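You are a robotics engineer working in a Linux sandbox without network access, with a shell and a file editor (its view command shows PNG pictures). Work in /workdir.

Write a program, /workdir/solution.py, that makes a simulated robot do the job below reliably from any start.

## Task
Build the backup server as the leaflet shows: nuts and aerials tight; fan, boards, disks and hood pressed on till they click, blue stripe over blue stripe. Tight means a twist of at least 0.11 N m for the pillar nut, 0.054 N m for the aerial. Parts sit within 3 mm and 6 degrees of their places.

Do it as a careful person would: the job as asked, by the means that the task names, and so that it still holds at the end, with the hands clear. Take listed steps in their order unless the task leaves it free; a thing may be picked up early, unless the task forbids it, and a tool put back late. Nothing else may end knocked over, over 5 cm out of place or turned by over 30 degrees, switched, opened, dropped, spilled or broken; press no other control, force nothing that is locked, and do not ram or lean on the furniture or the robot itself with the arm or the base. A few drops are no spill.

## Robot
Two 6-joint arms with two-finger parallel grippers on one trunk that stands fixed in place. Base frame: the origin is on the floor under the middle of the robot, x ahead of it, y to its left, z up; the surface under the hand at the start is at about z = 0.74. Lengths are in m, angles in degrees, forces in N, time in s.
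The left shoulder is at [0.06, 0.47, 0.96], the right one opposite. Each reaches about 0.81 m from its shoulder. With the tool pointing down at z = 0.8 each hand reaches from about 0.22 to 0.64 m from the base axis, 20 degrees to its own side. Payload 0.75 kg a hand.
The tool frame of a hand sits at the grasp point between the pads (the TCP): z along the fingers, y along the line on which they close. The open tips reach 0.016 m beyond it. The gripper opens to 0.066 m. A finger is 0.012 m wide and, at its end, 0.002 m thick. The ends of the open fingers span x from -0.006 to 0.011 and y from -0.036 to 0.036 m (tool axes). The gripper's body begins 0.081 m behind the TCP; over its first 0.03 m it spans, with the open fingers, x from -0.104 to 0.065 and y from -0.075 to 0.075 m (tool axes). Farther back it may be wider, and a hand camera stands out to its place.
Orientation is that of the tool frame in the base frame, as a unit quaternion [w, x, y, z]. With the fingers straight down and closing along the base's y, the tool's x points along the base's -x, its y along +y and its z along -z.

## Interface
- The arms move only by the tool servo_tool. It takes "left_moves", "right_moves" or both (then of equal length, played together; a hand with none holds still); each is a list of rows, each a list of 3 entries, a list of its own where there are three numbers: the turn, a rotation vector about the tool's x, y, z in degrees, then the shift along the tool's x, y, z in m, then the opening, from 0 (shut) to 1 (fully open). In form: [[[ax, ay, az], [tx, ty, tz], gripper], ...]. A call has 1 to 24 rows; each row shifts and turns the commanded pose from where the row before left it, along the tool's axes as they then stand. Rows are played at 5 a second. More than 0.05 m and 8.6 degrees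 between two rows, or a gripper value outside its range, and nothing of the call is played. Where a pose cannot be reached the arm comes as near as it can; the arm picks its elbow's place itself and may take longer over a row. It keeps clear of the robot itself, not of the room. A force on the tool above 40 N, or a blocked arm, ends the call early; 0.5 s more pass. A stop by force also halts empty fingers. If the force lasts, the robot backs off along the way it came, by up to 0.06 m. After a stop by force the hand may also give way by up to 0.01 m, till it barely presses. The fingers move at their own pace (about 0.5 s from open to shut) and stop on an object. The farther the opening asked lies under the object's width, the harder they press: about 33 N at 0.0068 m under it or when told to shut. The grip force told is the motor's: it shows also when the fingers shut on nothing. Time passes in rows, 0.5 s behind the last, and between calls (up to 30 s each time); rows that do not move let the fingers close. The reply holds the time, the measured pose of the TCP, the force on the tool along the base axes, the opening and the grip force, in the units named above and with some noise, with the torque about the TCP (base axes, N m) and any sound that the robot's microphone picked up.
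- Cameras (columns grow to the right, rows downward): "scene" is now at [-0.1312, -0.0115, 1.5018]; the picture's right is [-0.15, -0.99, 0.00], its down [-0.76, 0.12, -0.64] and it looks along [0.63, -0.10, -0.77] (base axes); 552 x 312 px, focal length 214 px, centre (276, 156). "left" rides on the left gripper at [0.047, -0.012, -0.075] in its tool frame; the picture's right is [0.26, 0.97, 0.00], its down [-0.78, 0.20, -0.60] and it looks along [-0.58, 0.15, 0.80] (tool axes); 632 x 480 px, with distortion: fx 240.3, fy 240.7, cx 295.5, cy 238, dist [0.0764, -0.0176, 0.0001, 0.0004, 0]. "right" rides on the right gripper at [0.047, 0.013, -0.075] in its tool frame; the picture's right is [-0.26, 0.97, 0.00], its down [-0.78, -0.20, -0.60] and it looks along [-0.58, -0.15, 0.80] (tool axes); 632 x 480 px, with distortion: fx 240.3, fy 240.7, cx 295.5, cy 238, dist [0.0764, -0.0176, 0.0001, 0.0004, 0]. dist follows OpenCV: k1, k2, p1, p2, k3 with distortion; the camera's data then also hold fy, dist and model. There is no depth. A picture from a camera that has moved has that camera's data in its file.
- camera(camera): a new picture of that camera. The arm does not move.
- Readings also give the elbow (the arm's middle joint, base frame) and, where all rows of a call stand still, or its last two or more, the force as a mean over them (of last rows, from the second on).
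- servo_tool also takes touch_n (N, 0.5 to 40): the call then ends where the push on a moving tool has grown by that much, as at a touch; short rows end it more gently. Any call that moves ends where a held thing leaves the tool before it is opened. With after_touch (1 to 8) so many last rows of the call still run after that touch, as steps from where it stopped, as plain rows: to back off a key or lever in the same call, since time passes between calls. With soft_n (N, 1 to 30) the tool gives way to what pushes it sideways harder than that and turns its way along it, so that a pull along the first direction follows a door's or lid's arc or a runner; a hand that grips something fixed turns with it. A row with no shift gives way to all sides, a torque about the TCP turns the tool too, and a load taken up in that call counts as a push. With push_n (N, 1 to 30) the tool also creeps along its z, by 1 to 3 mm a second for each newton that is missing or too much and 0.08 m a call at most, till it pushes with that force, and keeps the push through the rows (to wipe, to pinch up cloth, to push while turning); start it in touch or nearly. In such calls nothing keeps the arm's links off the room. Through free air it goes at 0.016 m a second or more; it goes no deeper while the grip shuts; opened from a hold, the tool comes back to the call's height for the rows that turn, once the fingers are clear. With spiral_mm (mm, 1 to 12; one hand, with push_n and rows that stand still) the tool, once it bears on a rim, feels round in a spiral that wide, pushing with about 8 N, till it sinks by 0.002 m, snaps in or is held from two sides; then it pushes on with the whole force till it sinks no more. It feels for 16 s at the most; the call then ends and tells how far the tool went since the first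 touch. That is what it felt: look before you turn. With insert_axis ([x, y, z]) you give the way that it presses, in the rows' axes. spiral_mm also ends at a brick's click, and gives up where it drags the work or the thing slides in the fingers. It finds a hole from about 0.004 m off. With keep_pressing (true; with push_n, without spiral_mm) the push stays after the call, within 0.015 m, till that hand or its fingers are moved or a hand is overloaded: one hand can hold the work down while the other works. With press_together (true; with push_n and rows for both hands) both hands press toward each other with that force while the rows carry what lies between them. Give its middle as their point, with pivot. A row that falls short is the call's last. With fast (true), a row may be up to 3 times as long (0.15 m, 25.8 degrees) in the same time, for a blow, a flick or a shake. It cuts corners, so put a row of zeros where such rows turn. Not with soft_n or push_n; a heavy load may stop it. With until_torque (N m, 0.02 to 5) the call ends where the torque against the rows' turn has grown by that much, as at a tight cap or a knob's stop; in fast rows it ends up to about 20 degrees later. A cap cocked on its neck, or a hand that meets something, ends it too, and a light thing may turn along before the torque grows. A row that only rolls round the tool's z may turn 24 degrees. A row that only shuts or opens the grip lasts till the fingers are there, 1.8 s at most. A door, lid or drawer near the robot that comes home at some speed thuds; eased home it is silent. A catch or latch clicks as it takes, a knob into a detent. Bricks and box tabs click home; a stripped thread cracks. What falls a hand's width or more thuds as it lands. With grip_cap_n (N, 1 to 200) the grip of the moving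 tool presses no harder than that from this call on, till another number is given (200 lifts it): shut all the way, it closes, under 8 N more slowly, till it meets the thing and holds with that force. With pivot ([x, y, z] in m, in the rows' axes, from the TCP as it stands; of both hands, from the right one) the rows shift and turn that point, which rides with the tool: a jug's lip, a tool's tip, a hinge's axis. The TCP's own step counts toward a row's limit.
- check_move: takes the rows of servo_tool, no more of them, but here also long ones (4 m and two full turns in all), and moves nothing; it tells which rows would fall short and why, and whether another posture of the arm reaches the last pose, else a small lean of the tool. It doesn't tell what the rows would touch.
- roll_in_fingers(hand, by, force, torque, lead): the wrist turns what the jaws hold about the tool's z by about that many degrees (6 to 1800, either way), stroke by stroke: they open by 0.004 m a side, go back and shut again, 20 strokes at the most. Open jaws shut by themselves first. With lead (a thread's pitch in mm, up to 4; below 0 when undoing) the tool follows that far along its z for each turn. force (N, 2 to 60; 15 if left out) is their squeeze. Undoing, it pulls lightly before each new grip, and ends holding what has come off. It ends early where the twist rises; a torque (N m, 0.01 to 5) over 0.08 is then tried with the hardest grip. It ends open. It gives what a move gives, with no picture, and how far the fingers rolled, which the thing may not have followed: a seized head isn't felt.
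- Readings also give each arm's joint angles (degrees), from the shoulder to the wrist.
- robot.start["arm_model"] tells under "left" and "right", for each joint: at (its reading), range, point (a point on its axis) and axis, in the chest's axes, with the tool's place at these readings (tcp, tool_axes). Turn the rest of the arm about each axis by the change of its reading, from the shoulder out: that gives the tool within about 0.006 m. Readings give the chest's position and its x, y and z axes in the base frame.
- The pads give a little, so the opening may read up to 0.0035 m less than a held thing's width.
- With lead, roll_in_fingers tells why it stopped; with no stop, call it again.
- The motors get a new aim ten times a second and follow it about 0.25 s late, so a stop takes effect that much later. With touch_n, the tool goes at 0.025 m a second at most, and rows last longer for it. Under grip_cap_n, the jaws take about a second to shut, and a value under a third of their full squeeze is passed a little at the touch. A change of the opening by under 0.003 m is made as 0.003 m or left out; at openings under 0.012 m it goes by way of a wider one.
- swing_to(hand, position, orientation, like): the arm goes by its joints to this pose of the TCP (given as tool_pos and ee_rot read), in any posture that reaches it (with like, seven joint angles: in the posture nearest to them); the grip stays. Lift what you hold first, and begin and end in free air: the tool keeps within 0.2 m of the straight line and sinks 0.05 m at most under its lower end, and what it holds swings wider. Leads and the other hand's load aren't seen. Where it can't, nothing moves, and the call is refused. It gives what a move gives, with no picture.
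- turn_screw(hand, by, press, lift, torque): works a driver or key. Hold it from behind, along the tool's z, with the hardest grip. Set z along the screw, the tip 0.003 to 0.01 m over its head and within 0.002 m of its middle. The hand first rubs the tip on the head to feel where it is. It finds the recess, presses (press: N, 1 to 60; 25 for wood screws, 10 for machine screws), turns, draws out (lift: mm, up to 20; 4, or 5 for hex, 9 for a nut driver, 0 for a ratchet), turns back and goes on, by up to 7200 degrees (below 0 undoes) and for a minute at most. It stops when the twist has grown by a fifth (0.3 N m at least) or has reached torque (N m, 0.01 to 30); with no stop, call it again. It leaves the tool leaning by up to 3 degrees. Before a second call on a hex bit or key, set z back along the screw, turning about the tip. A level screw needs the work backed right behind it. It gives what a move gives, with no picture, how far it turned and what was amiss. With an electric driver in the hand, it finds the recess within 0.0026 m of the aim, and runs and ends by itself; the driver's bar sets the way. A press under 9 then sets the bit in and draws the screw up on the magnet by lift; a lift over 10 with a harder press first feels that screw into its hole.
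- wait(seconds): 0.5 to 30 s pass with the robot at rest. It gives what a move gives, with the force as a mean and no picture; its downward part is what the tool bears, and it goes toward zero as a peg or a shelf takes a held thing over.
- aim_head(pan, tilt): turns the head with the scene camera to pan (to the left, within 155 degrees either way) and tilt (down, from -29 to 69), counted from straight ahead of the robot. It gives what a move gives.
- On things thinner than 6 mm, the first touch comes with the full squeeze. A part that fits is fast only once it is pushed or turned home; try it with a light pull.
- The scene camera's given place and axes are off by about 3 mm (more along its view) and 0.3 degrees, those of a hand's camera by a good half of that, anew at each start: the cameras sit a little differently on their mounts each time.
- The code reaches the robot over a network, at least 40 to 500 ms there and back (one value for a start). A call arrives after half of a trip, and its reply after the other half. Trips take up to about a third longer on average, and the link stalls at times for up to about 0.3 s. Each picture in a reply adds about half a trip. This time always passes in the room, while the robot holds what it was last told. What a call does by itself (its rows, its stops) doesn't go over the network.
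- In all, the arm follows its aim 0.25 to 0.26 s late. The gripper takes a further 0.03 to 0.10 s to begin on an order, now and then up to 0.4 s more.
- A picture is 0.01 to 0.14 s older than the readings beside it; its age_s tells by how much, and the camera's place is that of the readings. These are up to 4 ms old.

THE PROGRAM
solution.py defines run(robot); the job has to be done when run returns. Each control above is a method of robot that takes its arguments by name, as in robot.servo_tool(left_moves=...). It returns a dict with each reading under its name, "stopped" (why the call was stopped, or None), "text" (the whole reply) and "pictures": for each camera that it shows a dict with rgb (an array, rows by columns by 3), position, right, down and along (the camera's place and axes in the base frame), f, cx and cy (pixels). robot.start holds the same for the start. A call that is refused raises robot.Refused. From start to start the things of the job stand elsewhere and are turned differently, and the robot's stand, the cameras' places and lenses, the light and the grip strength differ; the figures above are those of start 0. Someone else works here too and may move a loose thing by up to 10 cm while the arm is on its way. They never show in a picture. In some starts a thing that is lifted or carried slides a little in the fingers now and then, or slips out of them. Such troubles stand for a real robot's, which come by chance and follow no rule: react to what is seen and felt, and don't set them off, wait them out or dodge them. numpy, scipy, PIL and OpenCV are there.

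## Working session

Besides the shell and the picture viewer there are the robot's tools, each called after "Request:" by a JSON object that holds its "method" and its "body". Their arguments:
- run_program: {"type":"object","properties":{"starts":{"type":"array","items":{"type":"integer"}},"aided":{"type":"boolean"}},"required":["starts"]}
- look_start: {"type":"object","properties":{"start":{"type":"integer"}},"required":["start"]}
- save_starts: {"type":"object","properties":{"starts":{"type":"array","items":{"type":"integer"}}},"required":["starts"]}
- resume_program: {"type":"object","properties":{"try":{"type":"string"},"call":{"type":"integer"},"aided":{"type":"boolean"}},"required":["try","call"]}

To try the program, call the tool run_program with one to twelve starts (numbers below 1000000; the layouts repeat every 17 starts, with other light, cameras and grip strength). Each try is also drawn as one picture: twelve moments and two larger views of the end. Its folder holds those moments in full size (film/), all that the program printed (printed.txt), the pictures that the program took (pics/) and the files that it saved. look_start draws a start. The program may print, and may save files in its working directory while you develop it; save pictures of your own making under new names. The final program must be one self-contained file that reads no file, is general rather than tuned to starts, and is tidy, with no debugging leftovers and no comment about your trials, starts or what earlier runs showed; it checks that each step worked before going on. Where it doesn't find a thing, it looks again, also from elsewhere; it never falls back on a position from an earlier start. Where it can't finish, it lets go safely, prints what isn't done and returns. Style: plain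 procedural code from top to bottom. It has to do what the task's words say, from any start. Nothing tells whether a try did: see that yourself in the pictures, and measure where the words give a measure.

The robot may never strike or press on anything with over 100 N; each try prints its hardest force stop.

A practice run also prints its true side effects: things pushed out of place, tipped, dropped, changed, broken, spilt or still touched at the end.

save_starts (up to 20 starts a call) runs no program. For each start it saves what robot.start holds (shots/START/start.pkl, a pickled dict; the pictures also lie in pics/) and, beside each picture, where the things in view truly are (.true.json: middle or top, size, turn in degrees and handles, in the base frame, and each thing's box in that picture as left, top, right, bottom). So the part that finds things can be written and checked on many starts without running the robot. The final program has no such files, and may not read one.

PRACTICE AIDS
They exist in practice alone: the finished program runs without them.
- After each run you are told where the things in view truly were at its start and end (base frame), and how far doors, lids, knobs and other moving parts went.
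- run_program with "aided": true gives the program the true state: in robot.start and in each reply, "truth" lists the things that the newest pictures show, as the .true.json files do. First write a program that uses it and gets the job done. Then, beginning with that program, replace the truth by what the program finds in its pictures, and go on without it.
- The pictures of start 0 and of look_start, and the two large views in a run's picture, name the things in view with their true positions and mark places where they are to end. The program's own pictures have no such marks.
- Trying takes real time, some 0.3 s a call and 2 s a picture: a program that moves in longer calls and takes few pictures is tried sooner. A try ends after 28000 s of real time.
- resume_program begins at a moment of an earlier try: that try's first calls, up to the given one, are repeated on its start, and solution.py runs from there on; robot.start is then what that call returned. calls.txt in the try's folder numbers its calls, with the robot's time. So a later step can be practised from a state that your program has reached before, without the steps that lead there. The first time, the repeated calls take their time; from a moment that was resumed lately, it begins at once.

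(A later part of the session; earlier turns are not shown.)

```bash
cd /workdir && cat src/30_vision.py src/35_world.py
```

```text
# ---------------------------------------------------------------- pictures

# Shadows change brightness but not colour, so a change of colour counts for more.
COLOUR_FIRST = (1.8 * np.eye(3) - 1.1 / 3).astype(np.float32)


def make_view(picture):
    image = cv2.GaussianBlur(picture["rgb"].astype(np.float32), (0, 0), 0.6)
    axes = Rotation.from_matrix(np.array([picture["right"], picture["down"], picture["along"]]).T).as_matrix()
    return dict(rgb=picture["rgb"], image=image, told=frame(axes, picture["position"]),
                focal=np.array([picture["f"], picture.get("fy", picture["f"])]),
                centre=np.array([picture["cx"], picture["cy"]]), dist=np.array(picture.get("dist", [0.0] * 5), float),
                gain=np.percentile(image[::4, ::4].reshape(-1, 3), 88, axis=0) / LOOKS["table"][0])


def project(view, points):
    """Pixels of points that are given in the camera's frame."""
    k1, k2, p1, p2, k3 = view["dist"]
    depth = np.maximum(points[..., 2], 1e-3)
    x, y = points[..., 0] / depth, points[..., 1] / depth
    r2 = np.minimum(x * x + y * y, 3.5)
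    scale = 1 + r2 * (k1 + r2 * (k2 + r2 * k3))
    return np.stack([x * scale + 2 * p1 * x * y + p2 * (r2 + 2 * x * x),
                     y * scale + 2 * p2 * x * y + p1 * (r2 + 2 * y * y)], -1) * view["focal"] + view["centre"]


def in_picture(view, pixels, margin=3):
    rows, columns = view["image"].shape[:2]
    return ((pixels >= margin) & (pixels < np.array([columns, rows]) - 1 - margin)).all(-1)


def sample(image, pixels):
    pixels = np.clip(pixels, -1e4, 1e4).astype(np.float32)
    return cv2.remap(image, pixels[..., 0], pixels[..., 1], cv2.INTER_LINEAR, borderMode=cv2.BORDER_REPLICATE)


def cast(rays, bodies, up):
    """What rays from the camera meet first: depth, colour and how far that may stray.

    bodies: (shape, pose in the camera's frame). up: the vertical in the camera's frame.
    """
    depth = np.full(len(rays), np.inf)
    colour = np.tile(np.array(LOOKS["table"][0], float), (len(rays), 1))
    stray = np.full(len(rays), float(LOOKS["table"][2]))
    for shape, pose in bodies:
        eye = inverse(pose)[:3, 3]
        ways = rays @ pose[:3, :3]
        ways[np.abs(ways) < 1e-9] = 1e-9
        a, b = (shape["low"] - eye) / ways, (shape["high"] - eye) / ways
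        near = np.flatnonzero(np.maximum(np.minimum(a, b).max(1), 0) < np.maximum(a, b).min(1))
        if not len(near):
            continue
        normals = shape["planes"][:, :3].astype(np.float32)
        facing = ways[near].astype(np.float32) @ normals.T
        facing[np.abs(facing) < 1e-9] = 1e-9
        reach = -(normals @ eye + shape["planes"][:, 3]).astype(np.float32) / facing
        entries = np.where(facing < 0, reach, -np.inf)
        enter = np.maximum.reduceat(entries, shape["first"], axis=1)
        leave = np.minimum.reduceat(np.where(facing > 0, reach, np.inf), shape["first"], axis=1)
        enter[(enter > leave) | (enter < 0)] = np.inf
        solid, hit = enter.argmin(1), enter.min(1)
        first = hit < depth[near]
        face = (entries[first] == hit[first, None]).argmax(1)
        level = np.clip(normals[face] @ (up @ pose[:3, :3]), 0, 1)[:, None]
        looks = shape["looks"][solid[first]]
        depth[near[first]] = hit[first]
        colour[near[first]] = looks[:, :3] * level + looks[:, 3:6] * (1 - level)
        stray[near[first]] = looks[:, 6]
    return depth, colour, stray


def visible_edges(view, shape, pose, bodies, up, spacing=4.0, most=500):
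    """Edge points of a shape that the picture should show, with the change of colour across each."""
    points, steps, owner = [shape["points"]], [shape["steps"]], [shape["owner"]]
    for i, solid in enumerate(shape["solids"]):
        if solid["seen"] and solid["taper"] is not None:
            outline = rod_outline(solid, inverse(pose)[:3, 3])
            points, steps, owner = points + [outline[0]], steps + [outline[1]], owner + [np.full(len(outline[0]), i)]
    points, steps, owner = np.vstack(points), np.vstack(steps), np.concatenate(owner)
    seen = apply(pose, points)
    pixels = project(view, seen)
    length = norm(project(view, apply(pose, points + steps)) - pixels)
    length *= in_picture(view, pixels) & (seen[:, 2] > 0.015)
    density = shape["seen"][owner]
    share = np.minimum(length / max(spacing, length @ density / (5 * most)), 1) * density
    keep = np.flatnonzero(np.diff(np.floor(np.cumsum(share)), prepend=0) > 0)
    rays = seen[keep] / seen[keep, 2:]
    clear = cast(rays, bodies, up)[0] > seen[keep, 2] - 0.4 * MM
    keep, rays = keep[clear], rays[clear]
    way = steps[keep] @ pose[:3, :3].T
    way = unit(way - rays * way[:, 2:])
    aside = np.c_[-way[:, 1], way[:, 0], np.zeros(len(way))] / view["focal"][0]
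    depth, colour, stray = (v.reshape(4, len(keep), *v.shape[1:]) for v in
                            cast(np.vstack([rays + aside * d for d in (-0.6, 0.6, -2, 2)]), bodies, up))
    sharp, wide, stray = colour[1] - colour[0], colour[3] - colour[2], np.hypot(stray[0], stray[1])
    change = (sharp + wide) / 2
    good = (norm(sharp) > 22) & (norm(change) > 22) & ((sharp * wide).sum(1) > 0.3 * norm(sharp) ** 2)
    good &= depth[:2].min(0) > seen[keep, 2] * 0.96
    good &= depth[2:].min(0) > seen[keep, 2] * 0.85
    keep = keep[good]
    return dict(points=points[keep], steps=steps[keep], owner=owner[keep], change=change[good] * view["gain"],
                signed=norm(change[good]) > 1.9 * stray[good])


def edge_pixels(view, edges, pose):
    pixels = project(view, apply(pose, edges["points"]))
    way = unit(project(view, apply(pose, edges["points"] + 0.2 * edges["steps"])) - pixels)
    return pixels, np.c_[-way[:, 1], way[:, 0]]


def edge_answer(edges, slope):
    """How well colour slopes (edge, trial, rgb) agree with the change expected at each edge; 1 is in full."""
    change, slope = edges["change"] @ COLOUR_FIRST, slope @ COLOUR_FIRST
    size = norm(change)[:, None]
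    along = np.einsum("etc,ec->et", slope, change) / size
    along = np.where(edges["signed"][:, None], along, np.abs(along))
    return np.maximum(along, 0) ** 2 / (norm(slope) + 1e-6) / (0.075 * size + 4)


def find_edges(view, edges, pose, reach):
    """Adds to `edges` the best few places across each at which the picture shows such a change."""
    pixels, normals = edge_pixels(view, edges, pose)
    offsets = np.arange(-reach - 1, reach + 1.01, 0.5)
    line = pixels[:, None] + offsets[:, None] * normals[:, None]
    way = np.c_[normals[:, 1], -normals[:, 0]][:, None]
    profile = sum(sample(view["image"], line + way * d) for d in (-1.0, 0.0, 1.0)) / 3
    answer = edge_answer(edges, profile[:, 2:] - profile[:, :-2])
    left, middle, right = answer[:, :-2], answer[:, 1:-1], answer[:, 2:]
    peaks = np.where((middle > left) & (middle >= right) & (middle > 0.25), middle, 0)
    places = offsets[2:-2] + 0.25 * (left - right) / np.minimum(left + right - 2 * middle, -1e-6)
    best = np.argsort(-peaks, axis=1)[:, :4]
    strength = np.take_along_axis(peaks, best, 1)
    edges.update(pixels=pixels, normals=normals, places=np.take_along_axis(places, best, 1),
                 strength=np.tanh(strength) * np.sqrt(strength / (strength[:, :1] + 1e-9)))


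def edge_misfit(view, edges, pose, width):
    """Each edge's distance to its likeliest match, its weight, and how a twist of the shape changes that distance."""
    seen = apply(pose, edges["points"])
    pixels = project(view, seen)
    gaps = edges["places"] - ((pixels - edges["pixels"]) * edges["normals"]).sum(1)[:, None]
    weights = edges["strength"] / (1 + (gaps / width) ** 2) ** 2
    best = weights.argmax(1)[:, None]
    slope = np.stack([((project(view, seen + axis * 1e-5) - pixels) * edges["normals"]).sum(1) / 1e-5
                      for axis in pose[:3, :3].T], 1)
    return (np.take_along_axis(gaps, best, 1)[:, 0], np.take_along_axis(weights, best, 1)[:, 0],
            np.c_[slope, np.cross(edges["points"], slope)])


def slopes(view):
    """Colour slopes along the columns and the rows, smoothed for a coarse search."""
    if "slopes" not in view:
        smooth = cv2.GaussianBlur(view["image"], (0, 0), 0.9)
        view["slopes"] = [cv2.Sobel(smooth, cv2.CV_32F, dx, 1 - dx, scale=0.18) for dx in (1, 0)]
    return view["slopes"]


def score_poses(view, edges, poses, most=130):
    """For each pose of the shape, the share of its edges that the picture bears out."""
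    edges = {key: value[::max(1, len(value) // most)] for key, value in edges.items()}
    scores = []
    for batch in np.array_split(np.asarray(poses, np.float32), len(poses) // 1500 + 1):
        seen = np.einsum("tij,ej->eti", batch[:, :3, :3], edges["points"], optimize=True) + batch[:, :3, 3]
        pixels = project(view, seen)
        way = np.einsum("tij,ej->eti", batch[:, :3, :3], edges["steps"], optimize=True)
        way = unit(way[..., :2] - seen[..., :2] * way[..., 2:] / seen[..., 2:])
        across, down = (sample(slope, pixels) for slope in slopes(view))
        answer = edge_answer(edges, down * way[..., :1] - across * way[..., 1:])
        scores.append((np.tanh(answer) * in_picture(view, pixels)).mean(0))
    return np.concatenate(scores)


def moved_poses(pose, twists):
    steps = np.tile(np.eye(4), (len(twists), 1, 1))
    steps[:, :3, :3] = Rotation.from_rotvec(twists[:, 3:]).as_matrix()
    steps[:, :3, 3] = twists[:, :3]
    return pose @ steps


def likely_twists(view, edges, pose, doubt, count=4):
    """Tries a grid over the three ways in which the doubt moves the edges most, and gives the best few twists."""
    values, vectors = np.linalg.eigh(doubt)
    root = vectors * np.sqrt(np.maximum(values, 0))
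    pixels, normals = edge_pixels(view, edges, pose)
    effect = np.stack([((project(view, apply(pose @ from_twist(way * 0.01), edges["points"])) - pixels) * normals).sum(1)
                       for way in root.T], 1) * 100
    sizes, ways = np.linalg.svd(effect / np.sqrt(len(effect)), full_matrices=False)[1:]
    pitch = max(1.3, (np.prod(np.maximum(6 * sizes[:3], 1.3)) / 9000) ** (1 / 3))
    axes = [np.arange(-int(3 * size / pitch), int(3 * size / pitch) + 1) * pitch for size in sizes[:3]]
    grid = np.stack(np.meshgrid(*axes), -1).reshape(-1, 3)
    grid = grid[norm(grid / sizes[:3]) <= 3.01]
    twists = (grid / sizes[:3]) @ ways[:3] @ root.T
    scores = score_poses(view, edges, moved_poses(pose, twists)) - 0.004 * norm(grid / sizes[:3]) ** 2
    best = []
    while len(best) < count and scores.max() > (0.8 * top if best else -1):
        i = scores.argmax()
        top = top if best else scores[i]
        best.append(twists[i])
        scores[norm(grid - grid[i]) < 2.2 * pitch] = -1
    return best


def settle_twist(view, edges, pose, twist, trust, reach):
    """Pulls the shape's edges onto the picture's. Gives the twist, what the picture says about it, and the share found."""
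    find_edges(view, edges, pose @ from_twist(twist), reach)
    worth = min(1.0, 150 / len(edges["points"])) / 0.7 ** 2
    for width in [w for w in (4, 3, 2, 1.5, 1.2, 1, 1) if w < reach]:
        gaps, weights, slope = edge_misfit(view, edges, pose @ from_twist(twist), width)
        told = slope.T @ (slope * weights[:, None]) * worth
        twist = twist + np.linalg.solve(told + trust, slope.T @ (weights * gaps) * worth - trust @ twist)
    return twist, told, weights.mean()


def fit_shape(view, shape, pose, doubt, bodies, up):
    """Finds a shape near `pose` (camera frame), with `doubt` the covariance of the twist that takes it to the truth."""
    edges = visible_edges(view, shape, pose, bodies + [(shape, pose)], up, spacing=3.0)
    if len(edges["points"]) < 12:
        return None
    trust = np.linalg.inv(doubt)
    trials = [settle_twist(view, dict(edges), pose, twist, trust, 5) for twist in likely_twists(view, edges, pose, doubt)]
    twist = max(trials, key=lambda t: t[2] - 0.003 * t[0] @ trust @ t[0])[0]
    found = pose @ from_twist(twist)
    edges = visible_edges(view, shape, found, bodies + [(shape, found)], up, spacing=3.0)
    if len(edges["points"]) < 12:
        return None
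    twist, told, share = settle_twist(view, edges, pose, twist, trust, 3)
    return dict(twist=twist, told=told, trust=trust, share=share, edges=edges, pose=pose @ from_twist(twist),
                surprise=np.sqrt(twist @ trust @ twist))


# ---------------------------------------------------------------- what is known of the room

# Hands, cameras and things hang in one tree of frames. One Kalman filter holds the doubt about all of them,
# and about the offsets of the joints, by which a hand truly lies some degrees from where it is read.

MOUNTS = {"left": from_twist(np.array([0.04705, -0.01249, -0.07465, -0.54422, -0.41868, 1.26413])),
          "right": from_twist(np.array([0.04719, 0.01224, -0.07577, -0.44837, -0.58196, 1.75971]))}
STATES = [hand + part for hand in HANDS for part in ("", " joints", " camera")] + list(THINGS)
SLOT = {name: slice(6 * i, 6 * i + 6) for i, name in enumerate(STATES)}
DOUBT = np.zeros((6 * len(STATES), 6 * len(STATES)))
NODES = {}


def spread(shifts, turns):
    """The covariance of a twist, from its deviations in mm and degrees."""
    return np.diag(np.r_[np.ones(3) * shifts * MM, np.ones(3) * turns * DEG] ** 2)


def spread_about(centre, shifts, turns):
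    """The same, where the deviations are given along and about the axes of the frame `centre`."""
    return adjoint(centre) @ spread(shifts, turns) @ adjoint(centre).T


WOBBLE = spread(0.9, 0.3)
MOUNT_DOUBT = spread((1.2, 1.2, 2.3), 0.22)
OFFSETS_DOUBT = np.diag((np.array([1.2, 0.5, 0.5, 2.5, 2.0, 2.5]) * DEG) ** 2)


def note(name, parent, pose, doubt):
    """Starts afresh with a thing that lies at `pose` in its parent's frame."""
    NODES[name] = dict(parent=parent, pose=pose)
    DOUBT[SLOT[name]] = DOUBT[:, SLOT[name]] = 0
    loosen(name, doubt)


def loosen(name, doubt):
    DOUBT[SLOT[name], SLOT[name]] += doubt


def pose_of(name):
    if name is None:
        return np.eye(4)
    node = NODES[name]
    if name in HANDS:
        return tool_pose(name, node["joints"] + node["offsets"]) @ node["pose"]
    return pose_of(node["parent"]) @ node["pose"]


def between(base, name):
    return inverse(pose_of(base)) @ pose_of(name)


def sway(name):
    """How the filter's states move a frame, as a twist in that frame."""
    slope = np.zeros((6, len(DOUBT)))
    if name is None:
        return slope
    node = NODES[name]
    if name in HANDS:
        slope[:, SLOT[name + " joints"]] = np.kron(np.eye(2), pose_of(name)[:3, :3].T) @ jacobian(name, node["joints"] + node["offsets"])
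    else:
        slope = adjoint(inverse(node["pose"])) @ sway(node["parent"])
    slope[:, SLOT[name]] += np.eye(6)
    return slope


def sway_between(base, name):
    return sway(name) - adjoint(between(name, base)) @ sway(base)


def doubt_between(base, name):
    slope = sway_between(base, name)
    return slope @ DOUBT @ slope.T


def learn(base, name, told, pull):
    """Takes in a measure of one frame from another: its information matrix, and that times the twist measured."""
    slope = sway_between(base, name)
    gain = DOUBT @ slope.T @ np.linalg.inv(np.eye(6) + told @ slope @ DOUBT @ slope.T)
    change = gain @ pull
    DOUBT[:] -= gain @ told @ slope @ DOUBT
    DOUBT[:] = (DOUBT + DOUBT.T) / 2
    for key, node in NODES.items():
        node["pose"] = node["pose"] @ from_twist(change[SLOT[key]])
    for hand in HANDS:
        NODES[hand]["offsets"] += change[SLOT[hand + " joints"]]


def insist(base, name, pose, doubt):
    """Takes in that a thing lies at `pose` in the frame of `base`, give or take `doubt`."""
    told = np.linalg.inv(doubt)
    learn(base, name, told, told @ to_twist(between(name, base) @ pose))


def attach(name, parent):
    """From now on the thing moves with this parent."""
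    change = np.eye(len(DOUBT))
    change[SLOT[name]] = sway_between(parent, name)
    DOUBT[:] = change @ DOUBT @ change.T
    NODES[name].update(pose=between(parent, name), parent=parent)


def reframe(name, offset):
    """Moves a thing's frame by this offset, with its doubt."""
    change = np.eye(len(DOUBT))
    change[SLOT[name], SLOT[name]] = adjoint(inverse(offset))
    DOUBT[:] = change @ DOUBT @ change.T
    NODES[name]["pose"] = NODES[name]["pose"] @ offset


def rides_on(name, base):
    return name == base or (name in NODES and rides_on(NODES[name]["parent"], base))


def root_of(name):
    """The thing that this one rides on and that itself stands on the table or is in a hand."""
    parent = NODES[name]["parent"]
    return root_of(parent) if parent in THINGS else name


def in_place(name):
    return name in NODES and NODES[name]["parent"] == SEATS[name][0]


def held_by(hand):
    return next((name for name in THINGS if name in NODES and NODES[name]["parent"] == hand), None)


def holder_of(name):
    return next((hand for hand in HANDS if held_by(hand) == name), None)


def other(hand):
    return HANDS[1 - HANDS.index(hand)]


def stand_at(hand, joints):
    """Notes new joint readings. The farther the hand has gone, the less its small stray is still the same."""
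    node = NODES[hand]
    gone = norm(to_twist(inverse(tool_pose(hand, node["joints"])) @ tool_pose(hand, joints)) * (1, 1, 1, 0.12, 0.12, 0.12))
    kept = np.exp(-(gone / 0.2) ** 1.5)
    DOUBT[SLOT[hand]] *= kept
    DOUBT[:, SLOT[hand]] *= kept
    loosen(hand, (1 - kept ** 2) * WOBBLE)
    node.update(joints=joints, pose=from_twist(kept * to_twist(node["pose"])))


def readings_for(hand, pose):
    """The joint readings at which the hand truly has this pose (or these poses)."""
    return joints_for(hand, pose @ inverse(NODES[hand]["pose"])) - NODES[hand]["offsets"]


def note_hands():
    NODES.clear()
    for hand in HANDS:
        note(hand, None, np.eye(4), WOBBLE)
        note(hand + " camera", hand, MOUNTS[hand], MOUNT_DOUBT)
        NODES[hand].update(joints=np.zeros(6), offsets=np.zeros(6))
        DOUBT[SLOT[hand + " joints"]] = DOUBT[:, SLOT[hand + " joints"]] = 0
        loosen(hand + " joints", OFFSETS_DOUBT)
```

```bash
cd /workdir && cat src/40_arms.py src/42_room.py src/45_looking.py
```

```text
# ---------------------------------------------------------------- moving the arms

# The joints sag under gravity and have a dead band, so each aim is set beyond its goal by both.
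SAG = np.array([[0, 0, 0], [-2.5, -2.1, -0.55], [0, -2.0, -0.5], [0, 0, -2.0], [0, 0, -2.6], [0, 0, 0]]) * DEG
DEAD_BAND = np.array([0.35, 0.15, 0.37, 0.14, 0.1, 0.28]) * DEG
BAND_PER_SAG = np.array([0, 0.55, 0, 0, 0, 0])
FULL_WIDTH = 0.066
LEVERS = np.array([1, 1, 1, 0.05, 0.05, 0.05])

ARMS = {}
SESSION = {}


class Trouble(Exception):
    """A step did not go as it should."""


def lose(name):
    """Breaks off the step, so that this thing is looked for before the next try."""
    SESSION["astray"].add(name)
    raise Trouble("the " + name + " is not where it was")


def listen(reply):
    SESSION["heard"] += "".join(line for line in reply.get("text", "").splitlines() if "heard" in line)
    return reply


def take_readings(reply):
    for hand in HANDS:
        joints = np.delete(reply[hand + "_joint angles"], 2) * DEG * JOINT_SIGNS[hand]
        slope = jacobian(hand, joints)[:3] * 0.035 * DEG
        gap = reply[hand + "_tool_pos"] - tool_pose(hand, joints)[:3, 3]
        joints += slope.T @ np.linalg.solve(slope @ slope.T + (0.08 * MM) ** 2 * np.eye(3), gap) * 0.035 * DEG
        ARMS[hand].update(joints=joints, width=reply[hand + "_width"], squeeze=reply[hand + "_grasp_force"],
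                          force=np.array(reply[hand + "_wrist_force"]), torque=np.array(reply[hand + "_wrist_torque"]))
        stand_at(hand, joints)
    return listen(reply)


def sag(hand, joints):
    frames = joint_frames(hand, joints)
    elbow, wrist, tcp = frames[2][:3, 3], frames[3][:3, 3], apply(frames[5], HAND_LENGTH * Z)
    links = np.array([elbow - SHOULDERS[hand], wrist - elbow, tcp - wrist])
    axes = np.array([T[:3, :3] @ axis for T, axis in zip(frames, JOINT_AXES)])
    return (SAG * (axes @ np.cross(links, -Z).T)).sum(1)


def yielding(hand, joints, wrench):
    """How far the aims must lie beyond the joints for the tool to exert this force and torque."""
    return jacobian(hand, joints).T @ wrench / STIFFNESS


def lead(hand, joints, ways):
    """How far each aim must lie beyond its joint to move it this way (-1 or 1), or to leave it at rest (0)."""
    droop = sag(hand, joints) + yielding(hand, joints, np.r_[ARMS[hand]["load"] * Z, 0, 0, 0])
    low, high = ARMS[hand]["slack"] + droop + np.outer((-1, 1), DEAD_BAND + BAND_PER_SAG * np.abs(droop))
    return (high + low) / 2 + ways * np.maximum(high - low, 0) / 2


def check_hold(hand, stopped):
    name = held_by(hand)
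    if name and ("left the tool" in (stopped or "") or ARMS[hand]["width"] < 0.2 * ARMS[hand]["grip"]["width"]):
        ARMS[hand]["load"] = 0.0
        attach(name, None)
        if name != "case":
            del NODES[name]
        lose(name)


def play(hand, rows, aim):
    """Plays rows that end at these joint aims. Gives the reason if the hand was stopped on the way."""
    stopped = None
    while rows and not stopped:
        stopped = take_readings(SESSION["robot"].servo_tool(**{hand + "_moves": rows[:24]}))["stopped"]
        rows = rows[24:]
    ARMS[hand]["aim"] = aim
    if stopped:
        hold_still(hand)
    check_hold(hand, stopped)
    return stopped


def opening_rows(hand, width):
    """The row that brings the fingers to this width while the hand stands still."""
    if width is None:
        return []
    ARMS[hand]["opening"] = float(np.clip(width / FULL_WIDTH, 0, 1))
    return [[[0, 0, 0], [0, 0, 0], ARMS[hand]["opening"]]]


def set_width(hand, width):
    play(hand, opening_rows(hand, width) * 2, ARMS[hand]["aim"])


def send(hand, aims):
    """Leads the hand through these joint aims."""
    rows = []
    for last, aim in zip([ARMS[hand]["aim"]] + aims, aims):
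        whole = to_twist(inverse(tool_pose(hand, last)) @ tool_pose(hand, aim))
        count = 1 + int(max(norm(whole[:3]) / 0.045, norm(whole[3:]) / (8 * DEG), np.abs(aim - last).max() / (9 * DEG)))
        poses = [tool_pose(hand, joints) for joints in np.linspace(last, aim, count + 1)]
        steps = [to_twist(inverse(a) @ b) for a, b in zip(poses, poses[1:])]
        rows += [[(step[3:] / DEG).tolist(), step[:3].tolist(), ARMS[hand]["opening"]] for step in steps]
    return play(hand, rows, aims[-1])


def roll(hand, angle, width=None):
    """Turns the last joint alone to this angle, after bringing the fingers to this width."""
    aim, rows = ARMS[hand]["aim"], opening_rows(hand, width)
    count = 1 + int(abs(angle - aim[5]) / (23 * DEG))
    rows += [[[0, 0, (angle - aim[5]) / count / DEG], [0, 0, 0], ARMS[hand]["opening"]]] * count
    return play(hand, rows, np.r_[aim[:5], angle])


def ways_between(hand, start, goal):
    return np.sign(goal - start) * (np.abs(goal - start) * norm(jacobian(hand, start).T * LEVERS) > 0.2 * MM)


def aims_between(hand, start, goal, rows):
    """Aims that ease the joints from one posture to another, and rest there for a row."""
    ways = ways_between(hand, start, goal)
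    shares = (1 - np.cos(np.linspace(0.5 if rows > 3 else 1.5, np.pi, rows + 1)[1:])) / 2
    return [joints + lead(hand, joints, ways) for joints in start + np.outer(np.r_[shares, 1], goal - start)]


def glide(hand, goal, rows, push=np.zeros(6)):
    """Moves straight to these joint readings, at the end pushing with this wrench if something is in the way."""
    aims = aims_between(hand, ARMS[hand]["joints"], goal, rows)
    if push.any():
        aims[-1:] = [aims[-1] + yielding(hand, goal, push) * share for share in (0.4, 0.8, 1, 1)]
    return send(hand, aims)


def relax(hand):
    glide(hand, ARMS[hand]["joints"], 1)


def move(hand, stops, pace=0.03):
    """Moves through free air by way of these joint readings, with this many metres to a row."""
    aims = []
    for start, goal in zip([ARMS[hand]["joints"]] + stops, stops):
        way = max(norm(jacobian(hand, (start + goal) / 2)[:3] @ (goal - start)), np.abs(goal - start).max() * 0.3)
        aims += aims_between(hand, start, goal, 2 + int(way / pace))
    if send(hand, aims):
        raise Trouble("the " + hand + " hand met something")


def settle(hand, goal, tolerance=0.8 * MM):
    """Brings the joint readings to the goal in free air, and learns the dead bands as it goes."""
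    arm = ARMS[hand]
    for _ in range(4):
        start = arm["joints"]
        if norm(jacobian(hand, start) @ (goal - start) * LEVERS) < tolerance:
            return
        move(hand, [goal], 6 * MM)
        ways = ways_between(hand, start, goal)
        short = np.clip(goal - arm["joints"], -0.4 * DEG, 0.4 * DEG)
        arm["slack"] += np.where([ways < 0, ways > 0], 0.3 * short, 0)


def hold_still(hand):
    """Sets the aims anew to where they leave the arm at rest; a stop loses track of them."""
    aim = ARMS[hand]["joints"] + lead(hand, ARMS[hand]["joints"], 0)
    pose = tool_pose(hand, aim)
    x, y, z, w = Rotation.from_matrix(pose[:3, :3]).as_quat()
    like = np.insert(aim * JOINT_SIGNS[hand] / DEG, 2, 0)
    try:
        take_readings(SESSION["robot"].swing_to(hand=hand, position=pose[:3, 3].tolist(), orientation=[w, x, y, z], like=like.tolist()))
    except SESSION["robot"].Refused:
        pass
    ARMS[hand]["aim"] = aim


def wake_arms(robot):
    SESSION.update(robot=robot, heard="", astray=set(), dim=set(), taken=set())
    note_hands()
    for hand in HANDS:
        ARMS[hand] = dict(opening=1.0, load=0.0, slack=np.zeros((2, 6)))
    take_readings(robot.start)
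    for hand in HANDS:
        hold_still(hand)


# ---------------------------------------------------------------- room to move

DECK_FRONT, DECK_TOP = 0.185, 0.836
TIP = np.array([3.3, 0, 16.66]) * MM


def finger_balls():
    """Points on a finger with its pad in y = 0, each with the margin that it is to keep."""
    shares = np.array([0, 0.04, 0.09, 0.15, 0.22, 0.3, 0.4, 0.52, 0.65, 0.8, 1])[:, None]
    edges = (((8.6, 0), (25.5, 1)), ((-1.9, 0), (-24, 5)), ((8.6, 2), (21, 30)), ((-1.9, 2), (-22, 30)), ((3.3, 2), (0, 30)),
             ((3.3, 0), (0, 0)))
    balls = [np.array([*tip, 16.7, 0]) + shares * (np.array([*root, -45, 2]) - [*tip, 16.7, 0]) for tip, root in edges]
    return np.vstack(balls + [(x, y, z, 7) for x in (-22, 0, 24) for y in (8, 24) for z in (-51, -64, -77)]) * MM


def body_balls():
    """The rail of the fingers, the camera before it, the block behind it, and the wrist."""
    rail = [(x, y, -95, 16) for x in (-14, 0, 14) for y in np.linspace(-64, 64, 9)]
    camera = [(x, y, -84, 13) for x in (38, 54) for y in (-13, 13)]
    block = [(x, y, z, 16) for x in (-93, -74, -55) for y in (-15, 0, 15) for z in (-95, -114)]
    return np.array(rail + camera + block + [(0, 0, -130, 40), (0, 0, -165, 48), (0, 0, -200, 55)], float) * MM


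FINGER_BALLS, BODY_BALLS = finger_balls(), body_balls()


def hand_balls(width):
    return np.vstack([(FINGER_BALLS + (0, width / 2, 0, 0)) * (1, side, 1, 1) for side in SIDES] + [BODY_BALLS])


def balls_of(name):
    """Points all over a thing, in its own frame."""
    shape = shape_of(name)
    if "balls" not in shape:
        points = np.vstack([shape["points"]] + [solid_corners(solid) for solid in shape["solids"]])
        pitch = norm(shape["high"] - shape["low"]) / 22
        points = points[np.unique(np.round(points / pitch), axis=0, return_index=True)[1]]
        shape["balls"] = np.c_[points, np.zeros(len(points))]
    return shape["balls"]


def moved_balls(pose, balls):
    return np.c_[apply(pose, balls[:, :3]), balls[:, 3]]


def shape_gaps(shape, points, within):
    """How far points lie outside a shape; exact only where that is less than `within`."""
    gaps = np.maximum(shape["low"] - points, points - shape["high"]).max(-1)
    near = gaps < within
    gaps[near] = np.maximum.reduceat(points[near] @ shape["planes"][:, :3].T + shape["planes"][:, 3], shape["first"], axis=1).min(1)
    return gaps


def clearance(poses, balls, but=(), table=True, enough=0.03):
    """For each pose, the least gap between these balls and the room, leaving out some things and what rides on them."""
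    points = np.einsum("...ij,bj->...bi", poses[..., :3, :3], balls[:, :3]) + poses[..., None, :3, 3]
    x, z = points[..., 0], points[..., 2]
    gaps = np.minimum(np.maximum(x - DECK_FRONT, z - DECK_TOP), 0.8 * (SESSION.get("far", 1) - x) + 0.55 * (z - TABLE_Z))
    gaps = np.minimum(gaps, z - TABLE_Z) if table else gaps
    for name in THINGS:
        if name in NODES and not any(rides_on(name, other) for other in but):
            gaps = np.minimum(gaps, shape_gaps(shape_of(name), apply(inverse(pose_of(name)), points), enough + balls[:, 3]))
    return np.minimum((gaps - balls[:, 3]).min(-1), enough)


def moving_balls(hand):
    """The hand as it is now, with what it holds."""
    held = held_by(hand)
    return np.vstack([hand_balls(ARMS[hand]["width"])] + ([moved_balls(NODES[held]["pose"], balls_of(held))] if held else []))


def true_poses(hand, readings):
    return np.array([tool_pose(hand, joints + NODES[hand]["offsets"]) for joints in readings]) @ NODES[hand]["pose"]


def raised(hand, joints, height):
    """The posture in which the hand is this much higher, drawn back toward its shoulder as far as its reach demands."""
    pose = tool_pose(hand, joints)
    back = unit((SHOULDERS[hand] - pose[:3, 3]) * (1, 1, 0))
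    options = joints_for(hand, frame(p=height * Z + np.outer(np.arange(0, 0.15, 0.005), back)) @ pose)
    options[:, 5] = joints[5] + wrap(options[:, 5] - joints[5])
    return np.clip(options[np.minimum(joint_room(options), 0).argmax()], JOINT_LOW, JOINT_HIGH)


def path_clearance(hand, stops):
    readings = [joints for a, b in zip(stops, stops[1:]) for joints in np.linspace(a, b, 3 + int(np.abs(b - a).max() / (2.5 * DEG)))]
    return clearance(true_poses(hand, readings), moving_balls(hand), [hand]).min()


def travel(hand, goal):
    """Up, across and down to these joint readings, clear of all that is known."""
    start, balls = ARMS[hand]["joints"], moving_balls(hand)
    ends = true_poses(hand, [start, goal])
    lows = [(apply(pose, balls[:, :3])[:, 2] - balls[:, 3]).min() - TABLE_Z for pose in ends]
    paths = [[start, goal]] if norm(ends[0, :3, 3] - ends[1, :3, 3]) < 0.06 and np.abs(goal - start).max() < 0.5 else []
    paths += [[start] + [raised(hand, end, height - low) for end, low in zip((start, goal), lows) if low < height - 0.01] + [goal]
              for height in (0.13, 0.17, 0.21, 0.25)]
    wanted = min(0.8 * clearance(ends, balls, [hand]).min() - 1 * MM, 0.02)
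    rooms = [min(path_clearance(hand, path), wanted) for path in paths]
    if max(rooms) < min(wanted, 0):
        raise Trouble("there is no free way for the " + hand + " hand")
    move(hand, paths[int(np.argmax(rooms))][1:])


def rise(hand, height):
    move(hand, [raised(hand, ARMS[hand]["joints"], height)], 6 * MM)


def park(hand):
    goal = joints_for(hand, frame(DOWN, (0.28, SHOULDERS[hand][1], 1.04)))
    if np.abs(goal - ARMS[hand]["joints"]).max() > 8 * DEG:
        travel(hand, goal)


# ---------------------------------------------------------------- looking

def take_view(hand):
    view = make_view(listen(SESSION["robot"].camera(camera=hand))["pictures"][hand])
    view.update(hand=hand, width=ARMS[hand]["width"], joints=joints_for(hand, view["told"] @ inverse(MOUNTS[hand])))
    ARMS[hand]["joints"] = view["joints"]
    stand_at(hand, view["joints"])
    return view


def recall(view):
    """Puts the hand, in thought, where it was when it took this view."""
    stand_at(view["hand"], view["joints"])
    return view


def back_to_now():
    for hand in HANDS:
        stand_at(hand, ARMS[hand]["joints"])


def fingers_of(hand, width):
    return [(FINGERS[side], pose_of(hand) @ shift(y=side * width / 2)) for side in SIDES]


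def bodies_before(hand, but=None):
    """All known things, and the other hand if it is at work, with their poses."""
    worker = other(hand)
    return ([(shape_of(name), pose_of(name)) for name in THINGS if name in NODES and name != but]
            + (fingers_of(worker, ARMS[worker]["width"]) + [(HAND_BODY, pose_of(worker))] if held_by(worker) else []))


def bodies_in(view, but=None):
    """The hand's own fingers and all that is before them, with their poses in the camera's frame."""
    eye = inverse(pose_of(view["hand"] + " camera"))
    return [(shape, eye @ pose) for shape, pose in fingers_of(view["hand"], view["width"]) + bodies_before(view["hand"], but)]


def take_in(view, name, fit, floor):
    """Lets the filter learn from a fit, but never more than `floor` allows."""
    soften = np.linalg.inv(np.eye(6) + fit["told"] @ floor)
    learn(view["hand"] + " camera", name, soften @ fit["told"], soften @ (fit["told"] + fit["trust"]) @ fit["twist"])


def look_at_fingers(view):
    """The empty fingers tell how the camera sits on its mount."""
    tip, heel = np.array([8.54, 0.05, 16.66]), np.array([-1.85, 0.05, 16.66])
    lines = ((tip, heel, np.linspace(0.25, 0.75, 5)), (heel, np.array([-23.14, 5.72, -45]), np.linspace(0.04, 0.85, 30)),
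             (tip, np.array([19.95, 30.21, -45]), np.linspace(0.04, 0.45, 30)))
    points = np.vstack([((a + np.outer(shares, b - a)) * MM + Y * view["width"] / 2) * (1, side, 1)
                        for side in SIDES for a, b, shares in lines])
    steps = np.vstack([np.tile(unit(b - a) * (1, side, 1) * MM, (len(shares), 1)) for side in SIDES for a, b, shares in lines])
    edges = dict(points=points, steps=steps, change=np.full((len(points), 3), 100.0), signed=np.zeros(len(points), bool))
    hand = view["hand"]
    pose, trust, twist = between(hand + " camera", hand), np.linalg.inv(doubt_between(hand + " camera", hand)), np.zeros(6)
    for reach in (9, 5, 3):
        twist, told, share = settle_twist(view, edges, pose, twist, trust, reach)
    if share > 0.5:
        take_in(view, hand, dict(twist=twist, told=told, trust=trust), spread(0.3, 0.3))


def fit_thing(view, name, extra=0):
    camera = view["hand"] + " camera"
    doubt = doubt_between(camera, name) + spread(0.05, 0.05) + extra
    return fit_shape(view, shape_of(name), between(camera, name), doubt, bodies_in(view, name), pose_of(camera)[2, :3])


def notice(view, name, shifted=np.zeros((6, 6)), mover=None):
    """Looks for a thing where it should be, or within the doubt `shifted` by which it or `mover` may have gone.

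    True if it is there, False if not, None if this view cannot tell.
    """
    fit = fit_thing(view, name, shifted)
    if fit is None:
        return None
    if fit["share"] < (0.42 if shifted.any() else 0.33) or fit["surprise"] > 6:
        return False
    shape = shape_of(name)
    loosen(mover or name, shifted)
    take_in(view, name, fit, spread_about(frame(p=fit["edges"]["points"].mean(0)), 0.12, 0.012 / norm(shape["high"] - shape["low"])))
    return True


def face_of(name):
    """What shows of a thing: of the closed case, that is the hood."""
    return "hood" if name == "case" and in_place("hood") else name


def creep(shifts, turns):
    """The doubt that comes of a thing sliding on the table."""
    return spread((shifts, shifts, 0.1), (0.1, 0.1, turns))


def slip(hand, shifts, turns):
    """The doubt that comes of the held part sliding between the pads."""
    return spread_about(ARMS[hand]["grip"]["pads"], (shifts, 0.03, shifts), (0.1, turns, 0.1))


def shown(view, name):
    """How large a thing stands in a view, counting only what is not hidden."""
    eye, shape = inverse(pose_of(recall(view)["hand"] + " camera")), shape_of(name)
    probes = np.array([(x, y, 0.8) for x in np.linspace(0, 1, 4) for y in np.linspace(0, 1, 4)])
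    points = apply(eye @ pose_of(name), shape["low"] + (shape["high"] - shape["low"]) * probes)
    clear = in_picture(view, project(view, points)) & (points[:, 2] > 0.02)
    others = bodies_in(view, name)[:len(FINGERS) if name in HOLDERS else None]
    clear &= cast(points / points[:, 2:], others, eye[:3, 2])[0] > points[:, 2]
    return clear.mean() ** 2 * max(-unit(points.mean(0)) @ eye[:3, 2], 0) / norm(points.mean(0))


def make_sure(view, name):
    """Learns from a view where a thing is, and what it rides on. Breaks off if they are gone."""
    root = root_of(name)
    seen = [notice(view, thing) for thing in dict.fromkeys((face_of(root), face_of(name)))]
    if False in seen and True not in seen and not notice(view, face_of(root), creep(3, 2), root):
        lose(root)


def look(hand, *names):
    """Takes a picture and learns from it where the held part and these things are."""
    view, held = take_view(hand), held_by(hand)
    if held is None:
        look_at_fingers(view)
    elif kind_of(held) not in EDGE_ON:
        loosen(held, slip(hand, 0.25, 0.4))
        if notice(view, held) is False:
            notice(view, held, slip(hand, 4, 9))
    for name in names:
        make_sure(view, name)
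    return view


def look_round(view, but=None):
    """Checks that the other things in plain view are still in their places."""
    for name in THINGS:
        if name in NODES and NODES[name]["parent"] is None and name not in SESSION["dim"] | {but}:
            if shown(view, face_of(name)) > 3:
                make_sure(view, name)
```

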